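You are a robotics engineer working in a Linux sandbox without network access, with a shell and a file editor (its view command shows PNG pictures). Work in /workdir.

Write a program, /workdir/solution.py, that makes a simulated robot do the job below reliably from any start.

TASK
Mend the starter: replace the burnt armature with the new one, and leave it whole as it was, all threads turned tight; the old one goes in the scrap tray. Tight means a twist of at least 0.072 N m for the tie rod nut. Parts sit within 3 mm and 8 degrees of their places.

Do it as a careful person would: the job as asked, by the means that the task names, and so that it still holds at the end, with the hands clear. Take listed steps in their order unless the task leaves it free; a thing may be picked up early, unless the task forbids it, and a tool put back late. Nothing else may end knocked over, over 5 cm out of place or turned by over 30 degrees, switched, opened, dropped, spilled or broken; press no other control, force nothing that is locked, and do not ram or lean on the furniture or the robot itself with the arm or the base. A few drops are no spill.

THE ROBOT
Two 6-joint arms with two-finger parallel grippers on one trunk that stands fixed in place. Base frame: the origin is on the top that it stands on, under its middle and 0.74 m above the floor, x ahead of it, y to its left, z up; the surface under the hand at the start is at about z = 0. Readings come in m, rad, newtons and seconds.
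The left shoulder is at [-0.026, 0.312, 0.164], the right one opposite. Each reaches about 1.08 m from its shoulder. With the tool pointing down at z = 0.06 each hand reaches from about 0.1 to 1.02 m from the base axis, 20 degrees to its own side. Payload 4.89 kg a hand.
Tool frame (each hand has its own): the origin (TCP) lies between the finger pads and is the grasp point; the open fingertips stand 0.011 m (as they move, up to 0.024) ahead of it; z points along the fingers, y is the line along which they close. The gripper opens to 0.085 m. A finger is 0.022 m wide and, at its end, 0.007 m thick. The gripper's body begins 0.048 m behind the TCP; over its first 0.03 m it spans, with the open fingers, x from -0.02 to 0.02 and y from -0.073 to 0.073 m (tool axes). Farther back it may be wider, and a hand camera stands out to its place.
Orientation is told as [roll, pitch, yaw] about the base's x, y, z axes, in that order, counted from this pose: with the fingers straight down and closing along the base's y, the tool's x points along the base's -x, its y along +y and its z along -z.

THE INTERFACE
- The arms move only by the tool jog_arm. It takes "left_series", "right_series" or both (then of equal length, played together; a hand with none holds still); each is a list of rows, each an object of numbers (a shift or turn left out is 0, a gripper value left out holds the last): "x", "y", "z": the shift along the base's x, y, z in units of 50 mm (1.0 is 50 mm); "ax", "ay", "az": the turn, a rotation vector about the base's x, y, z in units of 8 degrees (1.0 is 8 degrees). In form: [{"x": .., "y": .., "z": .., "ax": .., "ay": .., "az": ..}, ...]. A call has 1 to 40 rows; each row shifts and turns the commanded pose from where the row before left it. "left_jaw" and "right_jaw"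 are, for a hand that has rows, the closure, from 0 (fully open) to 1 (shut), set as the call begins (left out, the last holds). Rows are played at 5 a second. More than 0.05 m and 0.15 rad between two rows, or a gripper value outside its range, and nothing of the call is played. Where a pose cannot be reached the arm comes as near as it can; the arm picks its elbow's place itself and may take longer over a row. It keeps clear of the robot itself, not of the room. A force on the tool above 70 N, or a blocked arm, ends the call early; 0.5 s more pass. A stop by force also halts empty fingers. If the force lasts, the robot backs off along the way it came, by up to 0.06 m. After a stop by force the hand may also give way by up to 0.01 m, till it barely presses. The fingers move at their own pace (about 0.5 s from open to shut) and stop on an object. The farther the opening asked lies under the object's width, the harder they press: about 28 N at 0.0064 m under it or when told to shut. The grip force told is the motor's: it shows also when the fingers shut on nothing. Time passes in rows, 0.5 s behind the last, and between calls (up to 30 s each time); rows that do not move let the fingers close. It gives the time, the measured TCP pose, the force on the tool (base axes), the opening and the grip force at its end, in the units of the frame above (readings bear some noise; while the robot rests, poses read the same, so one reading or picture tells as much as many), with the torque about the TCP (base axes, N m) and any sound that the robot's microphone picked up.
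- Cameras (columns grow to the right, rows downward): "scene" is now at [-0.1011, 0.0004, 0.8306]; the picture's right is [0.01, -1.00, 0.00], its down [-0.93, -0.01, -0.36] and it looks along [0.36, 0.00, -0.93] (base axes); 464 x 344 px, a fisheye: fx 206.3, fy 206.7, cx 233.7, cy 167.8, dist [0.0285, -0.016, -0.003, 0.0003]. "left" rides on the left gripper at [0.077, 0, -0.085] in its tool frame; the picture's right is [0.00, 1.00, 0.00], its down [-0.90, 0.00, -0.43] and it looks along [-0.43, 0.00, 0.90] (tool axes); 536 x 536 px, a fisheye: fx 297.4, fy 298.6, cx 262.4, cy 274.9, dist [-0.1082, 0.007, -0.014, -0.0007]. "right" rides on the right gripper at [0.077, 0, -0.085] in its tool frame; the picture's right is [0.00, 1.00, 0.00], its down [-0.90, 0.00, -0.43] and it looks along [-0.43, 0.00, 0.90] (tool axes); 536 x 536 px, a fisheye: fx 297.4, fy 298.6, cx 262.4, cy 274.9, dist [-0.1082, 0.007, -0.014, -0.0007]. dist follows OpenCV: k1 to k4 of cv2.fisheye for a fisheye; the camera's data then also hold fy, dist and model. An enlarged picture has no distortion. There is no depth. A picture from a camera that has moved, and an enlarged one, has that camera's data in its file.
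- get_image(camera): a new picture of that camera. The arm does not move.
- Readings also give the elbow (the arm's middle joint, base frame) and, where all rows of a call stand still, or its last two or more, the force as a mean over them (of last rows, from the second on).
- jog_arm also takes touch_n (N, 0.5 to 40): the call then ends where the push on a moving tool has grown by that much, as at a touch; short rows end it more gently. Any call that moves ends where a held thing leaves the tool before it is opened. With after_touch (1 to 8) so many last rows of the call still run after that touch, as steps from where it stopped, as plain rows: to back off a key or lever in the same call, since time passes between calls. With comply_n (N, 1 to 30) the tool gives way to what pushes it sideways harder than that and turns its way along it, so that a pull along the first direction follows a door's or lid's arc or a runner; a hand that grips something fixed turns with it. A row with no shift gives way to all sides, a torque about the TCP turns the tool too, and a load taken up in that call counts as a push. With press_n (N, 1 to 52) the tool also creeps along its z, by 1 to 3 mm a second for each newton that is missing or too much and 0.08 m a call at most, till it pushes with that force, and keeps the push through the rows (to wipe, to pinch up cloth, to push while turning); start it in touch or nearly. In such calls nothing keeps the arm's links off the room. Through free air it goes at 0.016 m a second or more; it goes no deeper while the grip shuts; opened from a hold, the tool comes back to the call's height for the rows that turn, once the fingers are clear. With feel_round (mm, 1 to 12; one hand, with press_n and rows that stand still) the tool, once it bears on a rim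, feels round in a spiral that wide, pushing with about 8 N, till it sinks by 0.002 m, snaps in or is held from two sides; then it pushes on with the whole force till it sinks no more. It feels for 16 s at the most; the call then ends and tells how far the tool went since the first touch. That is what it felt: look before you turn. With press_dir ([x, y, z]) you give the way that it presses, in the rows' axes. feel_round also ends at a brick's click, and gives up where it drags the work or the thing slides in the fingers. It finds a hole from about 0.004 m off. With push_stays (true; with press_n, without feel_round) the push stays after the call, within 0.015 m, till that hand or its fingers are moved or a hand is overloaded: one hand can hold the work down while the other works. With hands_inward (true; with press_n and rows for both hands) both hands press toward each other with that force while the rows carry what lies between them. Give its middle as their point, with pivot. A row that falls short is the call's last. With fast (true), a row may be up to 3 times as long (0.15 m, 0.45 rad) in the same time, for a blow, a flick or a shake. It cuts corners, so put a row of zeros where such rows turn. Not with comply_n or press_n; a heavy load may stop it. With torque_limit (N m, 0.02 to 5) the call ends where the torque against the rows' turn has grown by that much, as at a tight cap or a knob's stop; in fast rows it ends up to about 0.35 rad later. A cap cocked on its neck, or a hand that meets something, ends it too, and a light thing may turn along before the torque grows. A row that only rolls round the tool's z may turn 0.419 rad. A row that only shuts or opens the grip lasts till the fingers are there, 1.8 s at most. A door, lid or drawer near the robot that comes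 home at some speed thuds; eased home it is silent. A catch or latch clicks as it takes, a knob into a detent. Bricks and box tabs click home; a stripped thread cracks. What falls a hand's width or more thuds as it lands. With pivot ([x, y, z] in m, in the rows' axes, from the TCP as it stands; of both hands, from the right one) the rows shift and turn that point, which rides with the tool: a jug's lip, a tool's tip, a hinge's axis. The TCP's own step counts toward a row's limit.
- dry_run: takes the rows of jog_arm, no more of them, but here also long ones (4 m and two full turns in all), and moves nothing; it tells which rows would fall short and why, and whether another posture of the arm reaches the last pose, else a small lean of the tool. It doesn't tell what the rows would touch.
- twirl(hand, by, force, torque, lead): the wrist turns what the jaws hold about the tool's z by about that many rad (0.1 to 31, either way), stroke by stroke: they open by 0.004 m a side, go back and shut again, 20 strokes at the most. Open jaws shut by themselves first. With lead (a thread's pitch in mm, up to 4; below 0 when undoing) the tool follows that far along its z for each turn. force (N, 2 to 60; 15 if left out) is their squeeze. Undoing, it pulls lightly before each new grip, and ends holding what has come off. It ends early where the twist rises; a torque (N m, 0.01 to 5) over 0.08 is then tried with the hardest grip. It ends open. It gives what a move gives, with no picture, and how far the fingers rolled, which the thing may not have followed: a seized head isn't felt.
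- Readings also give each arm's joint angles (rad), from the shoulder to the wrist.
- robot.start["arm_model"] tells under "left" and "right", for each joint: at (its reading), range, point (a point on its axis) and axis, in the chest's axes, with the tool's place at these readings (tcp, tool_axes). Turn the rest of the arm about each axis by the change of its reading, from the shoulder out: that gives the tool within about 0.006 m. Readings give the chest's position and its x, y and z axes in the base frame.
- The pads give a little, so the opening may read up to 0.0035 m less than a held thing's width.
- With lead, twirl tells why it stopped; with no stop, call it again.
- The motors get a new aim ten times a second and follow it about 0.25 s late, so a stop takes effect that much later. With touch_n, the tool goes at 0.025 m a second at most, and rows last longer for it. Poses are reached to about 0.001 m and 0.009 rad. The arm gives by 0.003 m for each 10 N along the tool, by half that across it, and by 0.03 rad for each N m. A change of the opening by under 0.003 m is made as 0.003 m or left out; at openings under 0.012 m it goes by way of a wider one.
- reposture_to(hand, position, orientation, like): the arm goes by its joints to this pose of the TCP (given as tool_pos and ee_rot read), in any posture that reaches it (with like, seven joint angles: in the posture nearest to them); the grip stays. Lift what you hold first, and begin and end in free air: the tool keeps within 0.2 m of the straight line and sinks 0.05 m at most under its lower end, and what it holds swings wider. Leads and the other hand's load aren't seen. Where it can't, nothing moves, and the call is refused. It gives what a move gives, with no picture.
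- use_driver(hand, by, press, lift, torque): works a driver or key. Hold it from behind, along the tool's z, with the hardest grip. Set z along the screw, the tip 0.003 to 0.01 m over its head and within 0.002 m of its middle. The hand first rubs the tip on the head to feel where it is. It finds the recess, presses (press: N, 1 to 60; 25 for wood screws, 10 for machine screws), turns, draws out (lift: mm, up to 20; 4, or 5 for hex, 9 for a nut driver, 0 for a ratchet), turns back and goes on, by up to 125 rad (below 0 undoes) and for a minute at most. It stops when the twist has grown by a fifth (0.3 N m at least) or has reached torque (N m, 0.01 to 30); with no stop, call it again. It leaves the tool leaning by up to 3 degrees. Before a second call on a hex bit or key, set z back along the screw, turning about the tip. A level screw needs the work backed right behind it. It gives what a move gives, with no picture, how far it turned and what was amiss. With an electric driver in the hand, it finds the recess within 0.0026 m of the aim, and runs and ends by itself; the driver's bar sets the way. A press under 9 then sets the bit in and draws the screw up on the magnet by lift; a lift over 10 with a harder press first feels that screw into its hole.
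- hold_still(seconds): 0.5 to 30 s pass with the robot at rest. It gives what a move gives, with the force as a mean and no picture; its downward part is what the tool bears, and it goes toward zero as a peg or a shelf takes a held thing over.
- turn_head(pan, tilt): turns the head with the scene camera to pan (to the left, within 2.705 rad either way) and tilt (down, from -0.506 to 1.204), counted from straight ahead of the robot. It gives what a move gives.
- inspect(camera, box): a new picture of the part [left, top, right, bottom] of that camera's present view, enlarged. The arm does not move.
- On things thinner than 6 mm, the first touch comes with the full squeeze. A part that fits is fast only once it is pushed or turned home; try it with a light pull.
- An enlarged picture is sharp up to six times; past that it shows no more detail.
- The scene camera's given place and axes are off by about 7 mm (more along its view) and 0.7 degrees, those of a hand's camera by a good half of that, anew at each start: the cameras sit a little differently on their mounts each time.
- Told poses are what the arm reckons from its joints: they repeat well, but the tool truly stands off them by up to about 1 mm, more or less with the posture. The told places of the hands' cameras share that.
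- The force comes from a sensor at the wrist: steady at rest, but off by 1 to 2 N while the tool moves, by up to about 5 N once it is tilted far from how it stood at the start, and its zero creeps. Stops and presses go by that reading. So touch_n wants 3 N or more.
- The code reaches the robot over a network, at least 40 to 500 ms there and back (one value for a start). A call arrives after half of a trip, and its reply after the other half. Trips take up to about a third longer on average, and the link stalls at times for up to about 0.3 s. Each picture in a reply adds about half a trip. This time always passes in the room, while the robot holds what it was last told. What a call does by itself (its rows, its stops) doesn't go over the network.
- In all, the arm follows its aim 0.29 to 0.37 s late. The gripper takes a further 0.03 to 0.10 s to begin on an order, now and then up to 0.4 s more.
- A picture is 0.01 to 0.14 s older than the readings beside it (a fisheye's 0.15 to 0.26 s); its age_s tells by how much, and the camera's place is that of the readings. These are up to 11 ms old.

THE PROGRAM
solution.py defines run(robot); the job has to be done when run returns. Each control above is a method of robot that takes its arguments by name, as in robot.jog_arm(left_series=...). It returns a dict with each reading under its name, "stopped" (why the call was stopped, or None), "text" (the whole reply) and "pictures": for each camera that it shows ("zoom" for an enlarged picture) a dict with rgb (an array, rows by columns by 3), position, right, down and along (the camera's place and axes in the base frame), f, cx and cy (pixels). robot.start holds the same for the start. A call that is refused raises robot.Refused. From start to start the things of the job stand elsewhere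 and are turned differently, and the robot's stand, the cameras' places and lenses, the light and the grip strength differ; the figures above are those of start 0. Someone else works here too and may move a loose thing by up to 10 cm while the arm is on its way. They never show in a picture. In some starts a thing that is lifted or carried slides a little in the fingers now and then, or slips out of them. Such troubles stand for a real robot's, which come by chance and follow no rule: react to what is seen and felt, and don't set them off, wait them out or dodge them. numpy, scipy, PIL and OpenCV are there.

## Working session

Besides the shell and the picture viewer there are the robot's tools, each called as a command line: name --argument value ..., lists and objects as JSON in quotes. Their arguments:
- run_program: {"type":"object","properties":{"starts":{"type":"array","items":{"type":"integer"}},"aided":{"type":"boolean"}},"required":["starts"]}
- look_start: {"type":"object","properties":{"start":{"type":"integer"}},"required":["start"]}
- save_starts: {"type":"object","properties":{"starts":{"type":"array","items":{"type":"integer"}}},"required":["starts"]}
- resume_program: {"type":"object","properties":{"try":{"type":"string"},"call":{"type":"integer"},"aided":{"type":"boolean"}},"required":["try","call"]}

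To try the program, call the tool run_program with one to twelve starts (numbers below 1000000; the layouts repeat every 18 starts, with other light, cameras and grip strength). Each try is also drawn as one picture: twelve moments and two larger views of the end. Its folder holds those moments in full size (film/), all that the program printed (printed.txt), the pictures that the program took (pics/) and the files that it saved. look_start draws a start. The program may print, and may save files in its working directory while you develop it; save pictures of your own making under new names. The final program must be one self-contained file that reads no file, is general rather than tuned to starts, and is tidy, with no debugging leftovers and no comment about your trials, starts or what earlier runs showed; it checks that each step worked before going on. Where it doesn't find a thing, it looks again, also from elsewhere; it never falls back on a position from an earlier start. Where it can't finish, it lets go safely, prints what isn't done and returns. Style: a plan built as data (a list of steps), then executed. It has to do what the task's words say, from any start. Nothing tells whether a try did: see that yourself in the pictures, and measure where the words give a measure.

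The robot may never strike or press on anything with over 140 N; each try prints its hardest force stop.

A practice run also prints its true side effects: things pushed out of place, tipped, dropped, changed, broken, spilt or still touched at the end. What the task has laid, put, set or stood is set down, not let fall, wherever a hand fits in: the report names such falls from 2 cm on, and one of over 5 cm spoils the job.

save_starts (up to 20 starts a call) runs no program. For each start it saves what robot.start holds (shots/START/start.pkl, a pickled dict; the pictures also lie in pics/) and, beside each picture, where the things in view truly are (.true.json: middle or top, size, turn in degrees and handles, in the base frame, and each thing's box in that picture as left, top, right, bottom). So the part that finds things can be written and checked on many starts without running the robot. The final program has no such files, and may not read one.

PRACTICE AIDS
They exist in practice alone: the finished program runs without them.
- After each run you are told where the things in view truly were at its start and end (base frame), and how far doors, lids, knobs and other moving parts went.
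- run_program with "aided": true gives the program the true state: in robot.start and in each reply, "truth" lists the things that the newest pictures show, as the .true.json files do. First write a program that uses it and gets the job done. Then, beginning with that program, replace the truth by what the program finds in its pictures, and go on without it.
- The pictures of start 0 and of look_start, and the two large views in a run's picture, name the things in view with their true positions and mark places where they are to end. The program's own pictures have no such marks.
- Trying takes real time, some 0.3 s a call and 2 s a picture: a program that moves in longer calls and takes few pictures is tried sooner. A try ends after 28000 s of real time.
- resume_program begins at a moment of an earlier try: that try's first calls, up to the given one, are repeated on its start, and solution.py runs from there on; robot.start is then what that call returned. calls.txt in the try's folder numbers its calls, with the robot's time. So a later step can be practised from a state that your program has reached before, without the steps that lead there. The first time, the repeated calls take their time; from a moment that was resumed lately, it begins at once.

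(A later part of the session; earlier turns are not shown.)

```bash
cd /workdir; cat src/a_geom.py src/b_shapes.py src/c_view.py
```

```text
"""Mend the starter: swap its burnt armature for the new one and close it up tight.

Frames are 4x4 matrices. A part's frame has its origin under its middle and z up its axis, and the
jaws close along its y. A hand's frame sits at the TCP, with z up while the fingers point down.
Lengths are in metres. The job itself is PLAN, at the end of the file.
"""
from contextlib import suppress
from dataclasses import dataclass, field, replace
from itertools import cycle, product

import cv2
import numpy as np
from numpy.linalg import inv, norm
from scipy.ndimage import binary_dilation, distance_transform_edt, label, map_coordinates, uniform_filter
from scipy.spatial.transform import Rotation

UP = np.array([0.0, 0.0, 1.0])
QUARTER, HALF, FULL = np.pi / 2, np.pi, 2 * np.pi
PAD = 0.0185        # from the TCP down to where the pads take things
TIPS = 0.024        # from the TCP down to the fingertips


class Trouble(Exception):
    """Something did not work out; the step is tried again from what is seen then."""


class Cramped(Trouble):
    """The working arm has no room for a move; the other one may have."""


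# ---------------------------------------------------------------- frames

def frame(place=(), yaw=0.0, pitch=0.0, roll=0.0):
    pose = np.eye(4)
    pose[:3, :3] = Rotation.from_euler('xyz', [roll, pitch, yaw]).as_matrix()
    pose[:len(place), 3] = place
    return pose


def shift(x=0.0, y=0.0, z=0.0):
    pose = np.eye(4)
    pose[:3, 3] = x, y, z
    return pose


def nudge(six):
    """The frame for a shift and a rotation vector."""
    pose = shift(*six[:3])
    pose[:3, :3] = Rotation.from_rotvec(six[3:]).as_matrix()
    return pose


def apply(pose, points):
    return np.asarray(points, float) @ pose[:3, :3].T + pose[:3, 3]


def yaw_of(pose):
    return np.arctan2(-pose[0, 1], pose[1, 1])


def pitch_of(pose):
    return np.arctan2(pose[0, 2], pose[2, 2])


def lean_of(pose):
    return np.arccos(np.clip(pose[2, 2], -1, 1))


def wrap(angle, period=FULL):
    return (angle + period / 2) % period - period / 2


def apart(a, b):
    """The level distance between two frames."""
    return norm(a[:2, 3] - b[:2, 3])


def between(some, others):
    """The least gap between two sets of balls (x, y, z, radius)."""
    return np.min(norm(some[:, None, :3] - others[:, :3], axis=-1) - some[:, 3:] - others[:, 3])


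def spread(reach, step):
    """Evenly spaced values from -reach to reach, with 0 among them."""
    return np.arange(-round(reach / step), round(reach / step) + 1) * step


def around(count):
    """That many points on the unit circle."""
    angle = np.arange(count) * FULL / count
    return np.c_[np.cos(angle), np.sin(angle)]


# ---------------------------------------------------------------- what the things look like
# An outline is a table of edge points: each row holds a point, its tangent and the way it faces.

SPACING = 0.001
SURE = 0.3          # the score from which an outline counts as seen
LEANS = np.radians([0, 10, -10, 20, -20, 30, -30])


def rim(circles, z, side=0, top=0):
    """The level, convex edge round some circles (x, y, radius) at height z.

    With `side` 1 it shows only where it faces the camera, with -1 only where it faces away;
    `top` lets it show from above as well or, if it is negative, from below.
    """
    cloud = np.vstack([(x, y) + radius * around(96) for x, y, radius in circles])
    hull = cv2.convexHull((cloud * 1000).astype(np.float32))[:, 0].astype(float) / 1000
    legs = np.roll(hull, -1, 0) - hull
    length = norm(legs, axis=1)
    ends = np.cumsum(length)
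    count = round(ends[-1] / SPACING)
    run = (np.arange(count) + 0.5) * ends[-1] / count
    leg = np.searchsorted(ends, run)
    along = legs[leg] / length[leg, None]
    points = hull[leg] + along * (run - ends[leg] + length[leg])[:, None]
    ones = np.ones(count)
    return np.c_[points, z * ones, along, 0 * ones, side * along[:, 1], -side * along[:, 0], top * ones]


def circle(radius, z, x=0.0, **showing):
    return rim([(x, 0, radius)], z, **showing)


def box(length, width, z, radius=0.0, **showing):
    corners = product((length / 2 - radius, radius - length / 2), (width / 2 - radius, radius - width / 2), [radius])
    return rim(corners, z, **showing)


def flanks(radius, low, high, hidden=0.0):
    """The two sides of an upright cylinder, seen from along x; `hidden` hides them from above."""
    return np.array([(0, y, z, 0, 0, 1, x, 0, -hidden)
                     for x in (1, -1) for y in (radius, -radius) for z in np.arange(low, high, SPACING)])


def moved(outline, pose):
    turn = pose[:3, :3].T
    return np.c_[apply(pose, outline[:, :3]), outline[:, 3:6] @ turn, outline[:, 6:] @ turn]


ROD, ROD_TOP, COVER_TOP = 0.039, 0.141, 0.128
ROD_END = circle(0.003, ROD_TOP)
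BASE_PLATE = box(0.1284, 0.1044, 0.010, 0.008)
CASE_RIM = np.vstack([circle(0.028, 0.0975), circle(0.0255, 0.0975)])


@dataclass(eq=False)
class Thing:
    """Something on the bench, and what is known of where it is."""
    name: str
    outline: np.ndarray
    radius: float
    height: float
    period: float               # the turn that brings it onto itself; 0 if it is round
    colour: str = None          # by which it can be picked out from afar
    tilts: tuple = ()           # the pitches, other than upright, at which it can come to rest
    perches: tuple = ()         # the heights at which it can come to rest on the starter
    clear: float = SURE         # the score from which it is not looked for any further
    lost: bool = False          # whether its pose is only a guess
    pose: np.ndarray = field(default_factory=lambda: np.eye(4))

    @property
    def middle(self):
        return apply(self.pose, UP * self.height / 2)

    @property
    def points(self):
        return apply(self.pose, self.outline[:, :3])

    @property
    def reach(self):
        return np.hypot(self.radius, self.height / 2)

    @property
    def tilt(self):
        """Its pitch to the nearest quarter turn; 0 if it is upright."""
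        return QUARTER * round(pitch_of(frame(yaw=-yaw_of(self.pose)) @ self.pose) / QUARTER)

    @property
    def lying(self):
        return abs(self.tilt) == QUARTER

    @property
    def level(self):
        """The height of what it rests on."""
        return self.middle[2] - (self.radius if self.lying else self.height / 2)

    @property
    def freedom(self):
        """How far a rough pose of it may be off while it rests at its level, along and about its own axes."""
        return (0, 0.002, 0.002, 0.05, 0, 0) if self.lying else (0.002, 0.002, 0, 0, 0, 0.05 * bool(self.period))

    def resting(self, place, yaw, tilt=0.0):
        """Its pose when it rests at that pitch with its middle over that place."""
        rise = self.radius if abs(tilt) == QUARTER else self.height / 2
        return frame(place, yaw) @ frame(UP * rise, pitch=tilt) @ shift(z=-self.height / 2)


@dataclass(eq=False)
class Part(Thing):
    """A part of the starter."""
    seat: np.ndarray = None     # its place in the starter's frame
    entry: float = 0.0          # the height of its foot a little before it meets its guides
    rise: float = 0.0           # how far over the seat it comes to rest by itself
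    grip: float = 0.0           # the height on it where the pads take it; if it has fallen, they take its middle
    width: float = 0.0          # what the jaws read there
    girth: float = 0.0          # what they read when it lies on its side
    play: float = 0.0           # how much wider the jaws are on their way round it
    weight: float = 0.0         # in newtons
    threaded: bool = False
    place: str = 'starter'      # 'starter', 'loose', 'hand' or 'tray'
    snags: tuple = ()           # the yaws at which the fingers could not get round it

    @property
    def span(self):
        return self.girth if self.lying else self.width

    @property
    def hang(self):
        """How far it may reach under the TCP when it is held."""
        return PAD + (self.reach if self.tilt else self.grip)

    @property
    def turns(self):
        """The yaws, counted from its own, at which the jaws can close on it."""
        two_ways = self.lying or (self.place == 'starter' and not self.threaded)
        return np.arange(0, FULL - 0.01, HALF if two_ways else self.period or FULL / 8)

    def hand(self, turn, lean, z=None):
        """The hand's pose with the pads at the part, or at height z over it, and the fingertips off the ground."""
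        pads = self.middle if self.tilt else apply(self.pose, UP * self.grip)
        lowest = self.level + (TIPS - PAD + 0.001) * np.cos(lean) + 0.011 * abs(np.sin(lean))
        return frame((*pads[:2], max(z or pads[2], lowest)), yaw_of(self.pose) + turn, lean) @ shift(z=PAD)

    def grips(self):
        """The ways to take it; at a nut on its rod, with room to turn."""
        seated = self.place == 'starter'
        sweep = (0, 0.5, -0.5, 1, -1) if seated and self.threaded else [0]
        return [[self.hand(turn + swept, lean) for swept in sweep]
                for turn, lean in product(self.turns, [0] if seated else LEANS)]

    def turnings(self):
        """The ways to take it where it has fallen, lift it, pitch it toward upright and set it down again.

        A flat part that is upside down is set on its edge beyond the balance, to tip over from there.
        """
        swing = QUARTER if self.lying or self.threaded else np.radians(110)
        high, low = self.level + self.reach + 0.03, self.level + (self.height / 2 if self.lying else self.radius)
        ways = []
        for turn, lean in product(self.turns, np.radians([65, 55, 45, 35, -25, -35, -45])):
            end = lean - np.sign(lean) * swing
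            if abs(end) < 1.2 and (not self.lying or lean * self.tilt * np.cos(turn) > 0):
                ways.append([self.hand(turn, *stop) for stop in ((lean,), (lean, high), (end, high), (end, low))])
        return ways


def nut(name, x):
    corners = [(*corner, 0) for corner in 0.012 / np.sqrt(3) * around(6)]
    outline = np.vstack([rim(corners, 0.012, side=1, top=5), circle(0.0038, 0.012, top=1),
                         circle(0.0074, 0.0012, side=1, top=0.1), flanks(0.0066, 0.002, 0.012, hidden=5),
                         circle(0.0074, 0, side=1, top=-5), circle(0.0038, 0, top=-1)])
    return Part(name, outline, 0.008, 0.012, FULL / 6, tilts=(QUARTER, HALF), perches=(COVER_TOP,), clear=0.5,
                seat=shift(x, 0, COVER_TOP), entry=0.145, rise=0.0065, grip=0.008, width=0.012, girth=0.014,
                play=0.01, threaded=True)


def end_cover():
    plate = [(0, 0, 0.0287), (ROD, 0, 0.0092), (-ROD, 0, 0.0092)]
    outline = np.vstack([rim(plate, 0.0222, side=-1, top=0.05), rim(plate, 0.0145, side=1, top=-0.05),
                         circle(0.0111, 0.027, top=1), *(circle(0.0038, 0.023, x, top=1) for x in (ROD, -ROD)),
                         *(circle(radius, 0, top=-1) for radius in (0.029, 0.0248)), circle(0.0042, 0.015, top=-1)])
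    return Part('end cover', outline, 0.049, 0.027, HALF, tilts=(HALF,), perches=(0.105, 0.115, 0.126), clear=0.45,
                seat=shift(z=0.105), entry=0.134, grip=0.010, width=0.058, play=0.027, weight=1.0)


def brush_plate():
    brushes = [moved(box(0.008, 0.008, 0.012, top=1), frame(yaw=(k + 0.5) * QUARTER) @ shift(0.019)) for k in range(4)]
    outline = np.vstack([circle(0.0282, 0.012, top=1), circle(0.0242, 0.012, top=1), *brushes,
                         circle(0.0282, 0, top=-1), circle(0.0135, 0, top=-1)])
    return Part('brush plate', outline, 0.028, 0.012, QUARTER, tilts=(HALF,), perches=(0.093, 0.102, 0.11), clear=0.6,
                seat=shift(z=0.093), entry=0.118, grip=0.0065, width=0.056, play=0.02, weight=1.0)


def armature(name, **known):
    outline = np.vstack([circle(0.0032, 0.108, top=1), circle(0.0108, 0.097, side=1, top=2),
                         circle(0.0196, 0.0665, side=1, top=0.3), circle(0.0196, 0.032, side=1, top=-0.1),
                         flanks(0.0111, 0.078, 0.097), flanks(0.0204, 0.033, 0.066),
                         flanks(0.005, 0.001, 0.022, hidden=1.5), flanks(0.004, 0.098, 0.107, hidden=1.5)])
    return Part(name, outline, 0.02, 0.108, 0, tilts=(QUARTER,), perches=(0.013, 0.022), clear=0.42,
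                seat=shift(z=0.013), entry=0.072, grip=0.092, width=0.022, girth=0.04, play=0.018, weight=5.4, **known)


def scrap_tray():
    outline = np.vstack([box(0.16, 0.13, 0.04, 0.014), box(0.152, 0.122, 0.04, 0.01)])
    return Thing('scrap tray', outline, 0.1, 0.04, HALF, 'red', lost=True)


# ---------------------------------------------------------------- pictures

# Bounds on how much redder, yellower and brighter than the bench's wood a colour is, on a log scale.
COLOURS = {'wood': ((-0.07, -0.14, -9), (0.08, 0.2, 9)),
           'blue': ((-9, -9, -9), (-0.3, -0.55, 9)),
           'red': ((0.55, -0.8, -9), (9, -0.1, 9)),
           'copper': ((0.2, 0, -9), (1, 1.5, 9)),
           'pale': ((-0.3, -0.6, 0), (-0.09, -0.2, 9))}
WOOD = np.array([0.18, 0.36, 4.9])
CELL = 0.004
GROUND = np.stack(np.meshgrid(np.arange(0, 0.75, CELL), np.arange(-0.85, 0.25, CELL), indexing='ij'), -1)


class View:
    """One picture with its camera; `mount` corrects the camera's told place."""

    def __init__(self, picture, mount=np.zeros(6)):
        self.picture, self.mount = picture, mount
        self.rgb = np.asarray(picture['rgb'], np.float32)
        self.told = shift(*picture['position'])
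        self.told[:3, :3] = np.transpose([picture[axis] for axis in ('right', 'down', 'along')])

    @property
    def camera(self):
        return self.told @ nudge(self.mount)

    def project(self, points):
        camera, lens = self.camera, self.picture
        x, y, z = np.moveaxis((points - camera[:3, 3]) @ camera[:3, :3], -1, 0)
        if lens.get('model') == 'fisheye':
            radius = np.hypot(x, y) + 1e-12
            angle = np.minimum(np.arctan2(radius, z), 1.25)
            scale = angle * np.polyval([*lens['dist'][::-1], 1], angle ** 2) / radius
        else:
            scale = 1 / np.maximum(z, 1e-3)
        return np.stack([lens['cx'] + lens['f'] * scale * x, lens['cy'] + lens.get('fy', lens['f']) * scale * y], -1)

    def pixel(self, point):
        """The size of one pixel at that point."""
        return abs((point - self.camera[:3, 3]) @ self.camera[:3, 2]) / self.picture['f']

    def frame_round(self, points):
        """The square [left, top, right, bottom] of this picture that holds the points."""
        at, size = self.project(points), np.array(self.rgb.shape[1::-1]) - 1
        side = np.clip(np.ptp(at, axis=0).max(), size.min() / 6, size.min())
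        corner = np.clip((at.min(0) + at.max(0) - side) / 2, 0, size - side)
        return [int(v) for v in (*corner, *(corner.astype(int) + int(side)))]

    def ground(self, colour, z=0.0):
        """Which cells of GROUND, raised to height z, show that colour."""
        red, green, blue = np.moveaxis(np.log(cv2.blur(self.rgb, (3, 3)) + 8), -1, 0)
        tint = np.dstack([red - green, green - blue, green])
        woody = np.all(abs(tint - WOOD) < (0.1, 0.18, 9), -1)
        tint -= np.median(tint[woody], 0) if woody.any() else WOOD
        low, high = COLOURS[colour]
        mask = np.all((tint > low) & (tint < high), -1).astype(np.uint8)
        at = self.project(np.dstack([GROUND, np.full(GROUND.shape[:2], z)])).astype(np.float32)
        return cv2.remap(mask, at, None, cv2.INTER_NEAREST) > 0

    def patch(self, colour, z, allowed):
        """The middle of the largest patch of that colour in the allowed cells that stands on wood, or None."""
        mask, wood = self.ground(colour, z) & allowed, self.ground('wood', z)
        if colour != 'red':
            mask &= ~binary_dilation(self.ground('red', z), iterations=3)
        patches, count = label(mask)
        best, middle = 3.0, None
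        for cells in (patches == k for k in range(1, count + 1)):
            if cells.sum() > best:
                worth = cells.sum() * wood[binary_dilation(cells, iterations=8) & ~cells].mean()
                if worth > best:
                    best, middle = worth, (GROUND[cells].min(0) + GROUND[cells].max(0)) / 2
        return middle

    def edges(self, outline, pose):
        """Which of the outline's points show, where they lie in the picture, and their normals."""
        outline = moved(outline, pose)
        points, sight = outline[:, :3], self.camera[:3, 3] - outline[:, :3]
        at = self.project(points)
        shown = np.sum(outline[:, 6:] * sight, 1) >= 0
        shown &= abs(np.sum(outline[:, 3:6] * sight, 1)) < 0.94 * norm(sight, axis=1)
        shown &= np.all((at > 4) & (at < np.array(self.rgb.shape[1::-1]) - 5), 1)
        tangent = self.project(points + 1e-4 * outline[:, 3:6]) - at
        return shown, at, tangent[:, ::-1] * [1, -1] / (norm(tangent, axis=1)[:, None] + 1e-12)

    def edge_field(self, blur):
        """Per pixel, the doubled angle of the edge there, as a vector of length 0 to 1."""
        image = cv2.GaussianBlur(np.log(self.rgb + 25), (0, 0), blur)
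        gx, gy = (cv2.Sobel(image, -1, *axes) * blur / 8 for axes in ((1, 0), (0, 1)))
        strength = np.sum(gx ** 2 + gy ** 2, -1) + 0.05 ** 2
        return np.dstack([np.sum(gx ** 2 - gy ** 2, -1), np.sum(2 * gx * gy, -1)]) / strength[..., None]

    def nearest_edges(self, at, normal, reach):
        """How far along each normal the clearest edge lies, and how clear it is (0 to 1)."""
        steps = spread(reach + 1.5, 0.5)
        line = at[:, None] + steps[:, None] * normal[:, None]
        image = cv2.GaussianBlur(self.rgb, (0, 0), 0.9)
        colour = np.dstack([map_coordinates(image[..., c], [line[..., 1], line[..., 0]], order=1, mode='nearest')
                            for c in range(3)])
        slope = norm(colour[:, 4:] - colour[:, :-4], axis=-1) / (colour.mean((1, 2))[:, None] + 25)
        left, middle, right = slope[:, :-2], slope[:, 1:-1], slope[:, 2:]
        where = steps[3:-3] + 0.25 * (right - left) / np.maximum(2 * middle - left - right, 1e-9)
        clear = np.where((middle > left) & (middle >= right), middle ** 2 / (middle ** 2 + 0.15 ** 2), 0)
        best = np.arange(len(at)), np.argmax(clear * np.exp(-(steps[3:-3] / reach) ** 2), 1)
        return np.where(clear[best] > 0, where[best], 0), clear[best]


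def largest(mask):
    """The largest patch of a mask."""
    patches, _ = label(mask)
    return mask & (patches == np.argmax(np.bincount(patches[mask], minlength=1)))


def search(view, outline, poses, radius, step, odds=None):
    """Slide the outline level from each of the poses; the best pose and its score (0 to 1). `odds` weighs the slides."""
    field = view.edge_field(max(1.0, 0.6 * step / view.pixel(apply(poses[0], outline[:, :3]).mean(0))))
    line = spread(radius, step)
    grid = np.array([(x, y, 0) for x, y in product(line, line) if np.hypot(x, y) <= radius + step / 2])
    weights = odds(grid) if odds else np.ones(len(grid))
    outline = outline[::max(1, round(step / SPACING))]
    best, best_score, best_worth = poses[0], 0.0, 0.0
    for pose in poses:
        shown, _, normal = view.edges(outline, pose)
        if shown.sum() < 8:
            continue
        nx, ny = normal[shown].T
        doubled = np.c_[nx ** 2 - ny ** 2, 2 * nx * ny]
        points = apply(pose, outline[shown, :3])
        seen = (cv2.remap(field, view.project(points + slides[:, None]).astype(np.float32), None, cv2.INTER_LINEAR)
                for slides in np.array_split(grid, 1 + len(grid) // 2000))
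        scores = np.concatenate([np.mean(np.sum(edges * doubled, -1), -1) for edges in seen])
        k = np.argmax(scores * weights)
        if scores[k] * weights[k] > best_worth:
            best, best_score, best_worth = shift(*grid[k]) @ pose, float(scores[k]), scores[k] * weights[k]
    return best, best_score


def refine(views, outline, pose, give, mount_give=(0,) * 6, reaches=(4, 3, 2, 1.5, 1.5)):
    """Pull the outline onto the edges in the views, by robust least squares.

    `give` and `mount_give` say how far the pose and the views' mount may be off, axis by axis.
    """
    give = np.r_[give, mount_give]
    free, mount = np.flatnonzero(give), views[0].mount
    unit = np.eye(len(free))

    def placed(change):
        full = np.zeros(12)
        full[free] = change * give[free]
        for each in views:
            each.mount = mount + full[6:]
        return pose @ nudge(full[:6])

    change = np.zeros(len(free))
    for reach in reaches:
        rows = []
        for view in views:
            shown, at, normal = view.edges(outline, placed(change))
            at, normal, points = at[shown], normal[shown], outline[shown, :3]
            if shown.any():
                found = view.nearest_edges(at, normal, reach)
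                moves = [view.project(apply(placed(change + 1e-3 * axis), points)) - at for axis in unit]
                rows.append((1e3 * np.sum(moves * normal[None], -1).T, *found))
        if not rows:
            break
        slope, gap, clear = map(np.concatenate, zip(*rows))
        step = np.zeros(len(free))
        for _ in range(6):
            weight = clear / (1 + ((gap - slope @ step) / (0.35 * reach)) ** 2) ** 2 / 4
            step = np.linalg.solve(slope.T * weight @ slope + unit, slope.T * weight @ gap - change)
        change = change + step
    return placed(change)
```

```bash
cd /workdir; cat src/d_arm.py src/e_job.py
```

```text
# ---------------------------------------------------------------- the arms

STRETCH = 0.811     # the farthest that the wrist is taken from the shoulder
# Balls (x, y, z, radius) round the fingers, the gripper's body and the camera, in the hand's frame.
HAND_BALLS = np.array([(0, y * side, z, radius) for side in (1, -1)
                       for y, z, radius in ((0.03, -0.005, 0.015), (0.052, 0.03, 0.021), (0.052, 0.065, 0.021))]
                      + [(0, 0, 0.11, 0.042), (0, 0, 0.17, 0.042), (-0.075, 0, 0.1, 0.028)])


class Arm:
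    """One arm with its gripper and its camera."""

    def __init__(self, robot, side, way_to_rest):
        self.robot, self.side, self.way_to_rest = robot, side, way_to_rest
        self.sign = 1 if side == 'right' else -1
        self.shoulder = np.array([0.06, -0.42 * self.sign, 0.164])
        self.reading = robot.start
        self.whole_view = View(robot.start['pictures'][side])
        self.lens = inv(self.pose) @ self.whole_view.told
        self.mount = None
        self.dead_ends = []     # the poses that it has fallen short of in the present step
        self.pedestal = np.array([(*self.shoulder[:2], z, radius) for z, radius in ((0.04, 0.085), (0.11, 0.07))])
        self.resting_links = np.vstack([*self.links(way_to_rest[-1])[:, ::2], self.pedestal])

    def do(self, control, **arguments):
        """Call a control of the robot; why it stopped early, if it did."""
        self.reading = getattr(self.robot, control)(**arguments)
        return self.reading['stopped']

    def read(self, name):
        return self.reading[f'{self.side}_{name}']

    @property
    def pose(self):
        return frame(self.read('tool_pos'), *self.read('ee_rot')[::-1])

    @property
    def holding(self):
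        return self.read('gripper_force') > 5 and self.read('grip_width') > 0.004

    def swing(self, pose):
        """The angle of the arm's plane with the hand at that pose."""
        x, y, _ = apply(pose, 0.242 * UP) - self.shoulder
        return np.arctan2(y, x) - self.sign * np.arcsin(min(1.0, 0.134 / np.hypot(x, y)))

    def wrist_turn(self, pose):
        """How far the wrist's last joint is from the middle of its range, anticlockwise from above."""
        return wrap(yaw_of(pose) - self.swing(pose))

    def links(self, pose):
        """Balls round the arm's links with the hand at that pose, or None if that is out of reach."""
        wrist, swing = apply(pose, 0.242 * UP), self.swing(pose)
        out = np.array([np.cos(swing), np.sin(swing), 0])
        across = np.cross(UP, out)
        bend = np.cross(across, pose[:3, 2])
        knuckle = wrist - 0.1 * bend / norm(bend)
        ahead, up = (knuckle - self.shoulder) @ out, knuckle[2] - self.shoulder[2]
        span = np.hypot(ahead, up)
        if not 0.15 < span < STRETCH or norm((wrist - self.shoulder)[:2]) < 0.16:
            return None
        slope = np.arctan2(up, ahead) + np.arccos((0.425 ** 2 + span ** 2 - 0.392 ** 2) / (0.85 * span))
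        elbow = self.shoulder + 0.425 * (np.cos(slope) * out + np.sin(slope) * UP)
        inward = self.sign * across
        limbs = [(self.shoulder, self.shoulder + 0.158 * inward, 0.06),
                 (self.shoulder + 0.138 * inward, elbow + 0.138 * inward, 0.05),
                 (elbow, elbow + 0.147 * inward, 0.06), (elbow, knuckle - 0.127 * inward, 0.04),
                 (knuckle - 0.147 * inward, knuckle, 0.042), (knuckle, wrist, 0.045)]
        return np.array([np.c_[np.linspace(a, b, 8), np.full(8, radius)] for a, b, radius in limbs])

    def within_reach(self, pose):
        """That pose, drawn toward the shoulder as far as it takes to reach it."""
        toward = (self.shoulder - pose[:3, 3]) * (1, 1, 0)
        for distance in np.arange(0, 0.15, 0.005):
            nearer = shift(*toward * distance / norm(toward)) @ pose
            if self.links(nearer) is not None:
                return nearer
        return pose

    def coordinates(self, pose):
        """Place, yaw, pitch and roll, with the yaw unwound as the wrist has to turn."""
        roll, pitch, yaw = Rotation.from_matrix(pose[:3, :3]).as_euler('xyz')
        return np.r_[pose[:3, 3], self.swing(pose) + wrap(yaw - self.swing(pose)), pitch, roll]

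    def line(self, start, end, stride, turn=0.13):
        """The poses along the straight way from start to end, without the start."""
        start, end = self.coordinates(start), self.coordinates(end)
        count = int(max(norm(end[:3] - start[:3]) / stride, norm(end[3:] - start[3:]) / turn)) + 1
        return [self.within_reach(frame(values[:3], *values[3:])) for values in np.linspace(start, end, count + 1)[1:]]

    def rows(self, goals, *steps):
        """The rows that lead straight through the goals."""
        poses = [self.pose]
        for goal in goals:
            poses += self.line(poses[-1], goal, *steps)
        rows = []
        for before, after in zip(poses, poses[1:]):
            turn = Rotation.from_matrix(after[:3, :3] @ before[:3, :3].T).as_rotvec()
            row = np.r_[(after - before)[:3, 3] / 0.05, turn / np.radians(8)]
            rows.append(dict(zip(('x', 'y', 'z', 'ax', 'ay', 'az'), row.tolist())))
        return rows

    def can_go(self, *goals):
        """Whether the robot finds the way through the goals in reach and clear of itself."""
        if any(np.allclose(goal[:2], end[:2], atol=0.02) for goal, end in product(goals[1:], self.dead_ends)):
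            return False
        ways = (self.rows(goals, 0.04 * coarse, 0.13 * coarse) for coarse in (1, 1.5, 2, 3, 5, 10))
        rows = next(rows for rows in ways if len(rows) <= 40)
        return 'short' not in self.robot.dry_run(**{f'{self.side}_series': rows})['text']

    def move(self, *goals, stride=0.04, opening=None, **options):
        """Go straight through the goals; whether a touch or anything else stopped the arm."""
        rows = self.rows(goals, stride)
        if opening is not None:
            options[f'{self.side}_jaw'] = 1 - opening / 0.085
        return any(self.do('jog_arm', **{f'{self.side}_series': rows[first:first + 40]}, **options)
                   for first in range(0, len(rows), 40))

    def go(self, goal, **options):
        """A move that has to arrive."""
        if self.move(goal, **options):
            raise Trouble(f'the {self.side} arm was stopped: {self.reading["stopped"]}')
        if norm((self.pose - goal)[:3, 3]) > 0.006:
            self.dead_ends.append(goal)
            raise Trouble(f'the {self.side} arm fell short')

    def at_height(self, z):
        """The hand's pose, straight above or below where it is."""
        return shift(z=z - self.pose[2, 3]) @ self.pose

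    def line_up(self, goal, point):
        """Go to the goal, and correct until that point of the hand's frame is right at its place."""
        if not np.allclose(self.pose[:3, :3], goal[:3, :3], atol=0.008) or apart(self.pose, goal) > 0.002:
            self.go(goal)
        for slack in np.linspace(0.0004, 0.0008, 5):
            missing = apply(goal, point) - apply(self.pose, point)
            if norm(missing * (1, 1, 0.7)) < slack:
                return
            self.go(shift(*missing - missing.clip(-0.001, 0.001) / 3) @ self.pose)

    def jaws(self, opening):
        self.do('jog_arm', **{f'{self.side}_series': [{}] * 3, f'{self.side}_jaw': max(0.0, 1 - opening / 0.085)})

    def twist(self):
        """The mean torque on the wrist about the vertical."""
        readings = []
        for _ in range(4):
            self.do('hold_still', seconds=0.5)
            readings.append(self.read('moment')[2])
        return np.mean(readings)

    def picture(self, points, margin=0.012):
        """An enlarged picture of the points, with a level margin round them."""
        self.do('hold_still', seconds=0.5)
        self.whole_view.told = self.pose @ self.lens
        mount = self.whole_view.mount = np.zeros(6) if self.mount is None else self.mount
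        cloud = np.vstack([np.add(points, (*margin * way, 0)) for way in around(12)])
        reply = self.robot.inspect(camera=self.side, box=self.whole_view.frame_round(cloud))
        return View(reply['pictures']['zoom'], mount)


# ---------------------------------------------------------------- the work place

CRUISE = ROD_TOP + 0.016    # nothing that the hand carries goes across lower than this
ROOM = 0.02                 # a gap that counts as ample
NO_ROOM = -0.008            # the gap at which the balls round the arm are more than generous
SELF_GAP = 0.018            # what the robot keeps between its own parts
YAWS = np.arange(8) * FULL / 8


class Bench:
    """The robot at its bench: what it knows of the things there, and how it gets about and looks."""

    def __init__(self, robot):
        self.robot = robot
        self.arms = [Arm(robot, 'left', [shift(0.35, 0.15, 0.4)]),
                     Arm(robot, 'right', [shift(0.33, -0.33, 0.65), frame((0.13, -0.12, 0.69), 0.9)])]
        self.arm = self.worker = None               # the arm that is out, and the one that suits the starter
        self.held = self.hold = None                # the part in the jaws, and its pose in the hand's frame
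        self.wood = self.wall = self.leaflets = None
        self.pans = cycle((-0.6, -0.9, -0.3))
        parts = [nut('first nut', ROD), nut('second nut', -ROD), end_cover(), brush_plate(),
                 armature('burnt armature'), armature('new armature', colour='copper', place='loose')]
        self.parts = {part.name: part for part in parts}
        self.starter = Thing('starter', self.starter_outline(), 0.06, ROD_TOP, HALF, 'blue')
        self.tray = scrap_tray()

    def other(self, arm):
        return self.arms[arm is self.arms[0]]

    def parts_in(self, *places):
        return [part for part in self.parts.values() if part.place in places]

    def starter_outline(self):
        """The starter as it looks from above with the parts that are on it now."""
        on = {part.name: part for part in self.parts_in('starter')}
        top = on.get('end cover') or on.get('brush plate')
        return np.vstack([BASE_PLATE, moved(top.outline, top.seat) if top else CASE_RIM,
                          *(moved(ROD_END, shift(x)) for x in (ROD, -ROD))])

    @property
    def hang(self):
        """How far the fingers, or what they hold, reach under the TCP."""
        return self.held.hang if self.held else TIPS

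    # -- keeping clear

    def posts(self):
        """Upright cylinders (x, y, radius, height) round what stands on the bench."""
        posts = [(*self.starter.pose[:2, 3], 0.03, 0.132)]
        posts += [(*apply(self.starter.pose, (x, 0, 0))[:2], 0.01, ROD_TOP) for x in (ROD, -ROD)]
        for part in self.parts_in('loose'):
            radius, height = (part.reach, 2 * part.radius) if part.lying else (part.radius + 0.1 * part.height, part.height)
            posts.append((*part.middle[:2], radius, part.level + height))
        return np.array(posts)

    def to_leaflets(self, points):
        """How far each point is from the leaflets, which lean back from their front edges."""
        x, y, z = points.T[..., None]
        before = 0.9 * (self.leaflets[:, 0] + 0.5 * z - x)
        return np.hypot(before.clip(0), y - self.leaflets[:, 1]).min(1, initial=1.0)

    def gap(self, arm, pose, posts, at):
        """The least gap round the arm, up to ROOM; the hand may come close to the posts `at` its work."""
        links = arm.links(pose)
        if links is None or abs(arm.wrist_turn(pose)) > 2.85:
            return -1.0
        hand, forearm = np.c_[apply(pose, HAND_BALLS[:, :3]), HAND_BALLS[:, 3]], np.vstack(links[3:])
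        # The arm stays over the small things that lie about, and over taller ones away from the work.
        for balls, clutter in (hand[-3:], 0.022), (forearm, 0.05):
            away = norm(balls[:, :2] - self.starter.pose[:2, 3], axis=1) + balls[:, 3] > 0.5
            if np.any(balls[:, 2] - balls[:, 3] < np.where(away, 0.2, clutter)):
                return -1.0
        others = (norm(posts[:, :2] - at[:2], axis=1) > posts[:, 2] + 0.012) | (posts[:, 3] > at[2] + 0.05)
        resting = self.other(arm).resting_links
        gaps = [ROOM, between(hand, np.vstack([*links[:2], arm.pedestal, resting])) - SELF_GAP,
                between(forearm, resting) - SELF_GAP]
        for balls, things in ((links.reshape(-1, 4), posts), (hand, posts[others])):
            x, y, z, radius = balls.T[..., None]
            beside = np.hypot(x - things[:, 0], y - things[:, 1]) - things[:, 2]
            gaps += [np.min(np.hypot(beside.clip(0), (z - things[:, 3]).clip(0)) - radius, initial=ROOM),
                     np.min(y - radius - self.wall), np.min(self.to_leaflets(balls[:, :3]) - balls[:, 3])]
        return min(gaps)

    def above(self, pose, hang=0.0):
        """The pose raised until what hangs from the hand is at cruising height."""
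        return self.arm.within_reach(shift(z=max(0.0, CRUISE + max(hang, self.hang) - pose[2, 3])) @ pose)

    def room(self, way, posts, hang=0.0):
        """The least gap round the arm in some poses in a row, and on its way there."""
        arm, at, room = self.arm, apply(way[0], -PAD * UP), ROOM
        for pose in way:
            room = min(room, self.gap(arm, pose, posts, at))
            if room < NO_ROOM:
                return room
        top = self.above(way[0], hang)
        down, across = (top, *arm.line(top, way[0], 0.06, 1.0)), arm.line(self.above(arm.pose), top, 0.1, 1.0)
        return min(room, *(self.gap(arm, pose, posts, at) for pose in down),
                   *(self.gap(arm, pose, posts, at) + ROOM / 2 for pose in across))

    def passable(self, way, hang=0.0):
        """Whether the robot itself agrees to some poses in a row, and to the way there."""
        stops = way[::-1][::1 + len(way) // 6][::-1]
        return self.arm.can_go(self.above(self.arm.pose), self.above(way[0], hang), way[0], *stops)

    def best(self, ways, what, hang=0.0, enough=np.inf):
        """The first passable way with enough room; else the best by room, then by an upright hand and an easy wrist."""
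        posts, rated = self.posts(), []
        for way in ways:
            room = self.room(way, posts, hang)
            if room > enough:
                if self.passable(way, hang):
                    return way
            elif room > NO_ROOM:
                strain = 0.012 * np.mean([lean_of(pose) for pose in way]) + 0.0004 * abs(self.arm.wrist_turn(way[0]))
                rated.append((strain - room, way))
        for _, way in sorted(rated, key=lambda pair: pair[0])[:20]:
            if self.passable(way, hang):
                return way
        raise Cramped(f'the {self.arm.side} arm has no room to {what}')

    def travel(self, goal, opening=None):
        """Up, across at cruising height and down to the goal."""
        for stop, jaws in (self.above(self.arm.pose), None), (self.above(goal), opening), (goal, None):
            if jaws or not np.allclose(stop[:3, 3], self.arm.pose[:3, 3], atol=0.002) \
                    or not np.allclose(stop, self.arm.pose, atol=0.02):
                self.arm.go(stop, opening=jaws, stride=0.03 if self.held else 0.04)

    def use(self, arm):
        """Send the arm that is out to rest and bring out this one, or none."""
        if self.arm not in (arm, None):
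            for stop in self.above(self.arm.pose, 0.12), *self.arm.way_to_rest:
                self.arm.go(stop)
        if arm not in (self.arm, None):
            for stop in arm.way_to_rest[-2::-1]:
                arm.go(stop)
        self.arm = arm
        if arm and arm.mount is None:
            self.calibrate()

    # -- looking

    def overview(self):
        """The bench from the head camera, with both arms out of the way."""
        arm = self.arm
        self.use(None)
        self.robot.turn_head(pan=next(self.pans), tilt=1.1)
        whole = View(self.robot.get_image(camera='scene')['pictures']['scene'])
        area = np.array(list(product((0.05, 0.6), (-0.72, 0.1), [0])))
        view = View(self.robot.inspect(camera='scene', box=whole.frame_round(area))['pictures']['zoom'])
        self.use(arm)
        return view

    def look(self, points, margin, level=0.0, yaws=YAWS):
        """A picture of the points, with the camera as straight over them as the arm allows."""
        level, middle = max(level, CRUISE + self.hang + 0.005), (np.min(points, 0) + np.max(points, 0)) / 2
        ways = [[frame(middle[:2], yaw, lean) @ shift(0.08, 0, level / np.cos(lean) + 0.08 * np.tan(lean))]
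                for yaw, lean in product(yaws, LEANS)]
        self.travel(self.best(ways, 'look there')[0])
        return self.arm.picture(points, margin)

    def spot(self, view, thing, within=np.inf):
        """Place a thing roughly by its colour, within that distance of where it was; whether it shows."""
        near = norm(GROUND - thing.middle[:2], axis=-1) < within
        middle = view.patch(thing.colour, {'blue': 0.01, 'red': 0.025, 'copper': 0.055}[thing.colour], near)
        if middle is not None:
            thing.pose, thing.lost = frame(middle, yaw_of(thing.pose)), True
        return middle is not None

    def stances(self, thing, place, step, tilt=0.0):
        """All the ways in which the thing may rest at that place and pitch."""
        if tilt == QUARTER:
            yaws = np.arange(0, FULL, 3 * step / thing.height)
        elif thing.period:
            count = 2 + int(thing.period * thing.radius / step / 1.5)
            yaws = yaw_of(thing.pose) + np.linspace(-0.5, 0.5, count) * thing.period
        else:
            yaws = [yaw_of(self.arm.pose)]
        return [thing.resting(place, yaw, tilt) for yaw in yaws]

    def footing(self, view, thing, places):
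        """Less than 1 for a small thing at places low down and off the wood, where bolts and holes look like it."""
        wood = uniform_filter(view.ground('wood').astype(float), 9)
        share = map_coordinates(wood, (places[:, :2] - GROUND[0, 0]).T / CELL, order=1)
        return np.where((places[:, 2] < 0.05) & (thing.reach < 0.015), np.minimum(0.55 + 0.7 * share, 1), 1)

    def odds(self, view, thing, places, decoys):
        """How likely the thing is at each of the places: more so near where it was, and not where others are."""
        taken = [(decoy, 0.006) for decoy in decoys]
        for other in self.parts.values():
            if other is not thing and thing.tilts and (other.threaded or other.place != 'starter'):
                middle = apply(self.starter.pose, other.seat[:3, 3]) if other.place == 'starter' else other.middle
                taken.append((middle, min(thing.reach, other.reach)))
        vacant = np.all([self.to_leaflets(places * (1, 1, 0)) > 0.01,
                         *(norm((places - middle)[:, :2], axis=1) > radius for middle, radius in taken)], 0)
        return vacant * self.footing(view, thing, places) / (1 + 2 * norm((places - thing.middle)[:, :2], axis=1))

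    def match(self, view, thing, pose, radius, lifts=(0.0,), turn=0.06):
        """The pose near the given one at which the thing's outline fits the picture, and its score."""
        if not thing.period and lean_of(pose) < 1:
            turns = [yaw_of(self.arm.pose) - yaw_of(pose)]
        else:
            turns = spread(turn, 0.001 / thing.radius if thing.period else 0.02)
        middle = shift(*apply(pose, UP * thing.height / 2))
        poses = [middle @ frame(UP * lift, yaw) @ inv(middle) @ pose for yaw, lift in product(turns, lifts)]
        return search(view, thing.outline, poses, radius, 0.0007)

    def identify(self, view, thing, sites, step, decoys=()):
        """The thing's likeliest pose, any way up, round any of the sites (place, radius); and its score."""
        found = [(-np.inf, thing.pose, 0.0)]
        for (place, radius), tilt in product(sites, (0.0, *thing.tilts)):
            pose, score = search(view, thing.outline, self.stances(thing, place, step, tilt), radius, step,
                                 lambda slides: self.odds(view, thing, place + slides, decoys))
            if score > SURE:
                odds = self.odds(view, thing, apply(pose, [UP * thing.height / 2]), decoys)[0]
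                pose, score = self.match(view, thing, pose, step, spread(0.003 * bool(thing.tilts), 0.003))
                worth = (odds * score - 0.7 * SURE) * np.sqrt(view.edges(thing.outline, pose)[0].sum())
                found.append((worth, pose, score))
        return max(found, key=lambda each: each[0])[1:]

    def hunt(self, thing, attempt, decoys):
        """A wide look for a thing round where it was; later attempts look from elsewhere. Whether it shows."""
        perches = thing.perches if norm(thing.middle[:2] - self.starter.pose[:2, 3]) < 0.06 else ()
        centre = thing.middle[:2] + 0.14 * around(4)[attempt % 4] * (attempt > 3)
        try:
            view = self.look([(*centre, 0)], 0.13, level=0.27)
        except Cramped:
            if attempt <= 3:
                raise
            return False
        places = [centre] if attempt == 1 else [centre, *(centre + 0.115 * around(6))]
        if thing.colour and attempt != 2 and self.spot(view, thing, 0.2 if attempt <= 3 else np.inf):
            places = [thing.middle[:2]]
        sites = [(np.r_[place, 0], 0.07) for place in places] + [(apply(self.starter.pose, UP * z), 0.05) for z in perches]
        thing.pose, score = self.identify(view, thing, sites, np.clip(thing.reach / 20, 0.001, 0.003), decoys)
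        return score > SURE

    def examine(self, thing, yaws):
        """A close look at where the thing is thought to be: the score, the pose and the picture."""
        if thing.lost and thing.tilts:
            view = self.look([thing.middle], thing.reach + 0.012, yaws=yaws)
            sites = [(np.r_[thing.middle[:2], thing.level + lift], 0.008) for lift in (0.003, 0.01)]
            pose, score = self.identify(view, thing, sites, 0.001)
        else:
            view = self.look(thing.points, 0.016, yaws=yaws)
            pose, score = self.match(view, thing, thing.pose, 0.008, turn=min(0.05 + 0.004 / thing.radius, 0.55))
        seen = replace(thing, pose=pose)
        score *= self.footing(view, thing, seen.middle[None])[0]
        return score, refine([view], thing.outline, pose, seen.freedom), view

    def find(self, thing):
        """See from above exactly where a thing is, and which way up; the picture."""
        self.starter.outline = self.starter_outline()
        last, decoys, sightings = thing.pose, [], [(0.0, None, None)]
        for attempt in range(int(thing.lost), 8):
            if attempt == 3 and thing.colour and not self.held and self.spot(self.overview(), thing):
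                last = thing.pose
            if not attempt or self.hunt(thing, attempt, decoys):
                sightings.append(self.examine(thing, yaw_of(thing.pose) + (YAWS[::4] if thing is self.starter else YAWS)))
                if sightings[-1][0] > thing.clear:
                    break
                decoys += [thing.middle] * bool(attempt)
            thing.pose, thing.lost = last, True
        score, pose, view = max(sightings, key=lambda each: each[0])
        if score < SURE:
            raise Trouble(f'the {thing.name} is not to be seen')
        thing.pose, thing.lost = pose, False
        return view

    def calibrate(self):
        """Learn how the working hand's camera sits, by looking at the starter from all round."""
        arm, starter = self.arm, self.starter
        starter.outline = self.starter_outline()
        view = self.look(starter.points, 0.06, level=0.27)
        stances = [pose for z in spread(0.01, 0.01) for pose in self.stances(starter, (*starter.middle[:2], z), 0.003)]
        rough, score = search(view, starter.outline, stances, 0.04, 0.003)
        if score < SURE:
            raise Trouble('the starter is not to be seen')
        starter.pose = frame(rough[:2, 3], yaw_of(rough))
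        stands = []
        for turn, offsets in zip((0, 0, 1, 2, 2, 3), ([0.08], [0], [0.08, 0.04, 0], [0], [0.08, 0.04], [0.08, 0.04, 0])):
            poses = [starter.pose @ frame(yaw=turn * QUARTER) @ shift(x, 0, 0.19) for x in offsets]
            stands += [pose for pose in poses if self.room([pose], self.posts()) > 0.005 and self.passable([pose])][:1]
        views, rows, tops = [], [], []
        for stand in sorted(stands, key=arm.wrist_turn):
            self.travel(stand, opening=0.085)
            view = arm.picture(starter.points, 0.025)
            pose, _ = search(view, starter.outline, [shift(z=z) @ starter.pose for z in spread(0.02, 0.004)], 0.024, 0.002)
            pose, score = self.match(view, starter, pose, 0.003, spread(0.004, 0.001))
            if score > SURE:
                pose = refine([view], starter.outline, pose, (0.002,) * 3 + (0.01, 0.01, 0.03))
                views.append(view)
                rows.append(np.c_[np.eye(3)[:, :2], -view.told[:3, :3]])
                tops.append(apply(pose, 0.13 * UP) - 0.13 * UP)
        if len(views) < 3:
            raise Trouble('the starter does not show clearly enough to set up the camera')
        solution = np.linalg.lstsq(np.vstack(rows), np.concatenate(tops), rcond=None)[0]
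        views[0].mount = np.r_[solution[2:], 0, 0, 0]
        pose = refine(views, starter.outline, frame(solution[:2], yaw_of(starter.pose)),
                      (0.005, 0.005, 0, 0.001, 0.001, 0.05), (0.004,) * 3 + (0.01,) * 3, (8, 6, 4, 3, 2, 1.5, 1.5))
        arm.mount, starter.pose, starter.lost = views[0].mount, frame(pose[:2, 3], yaw_of(pose)), False
```

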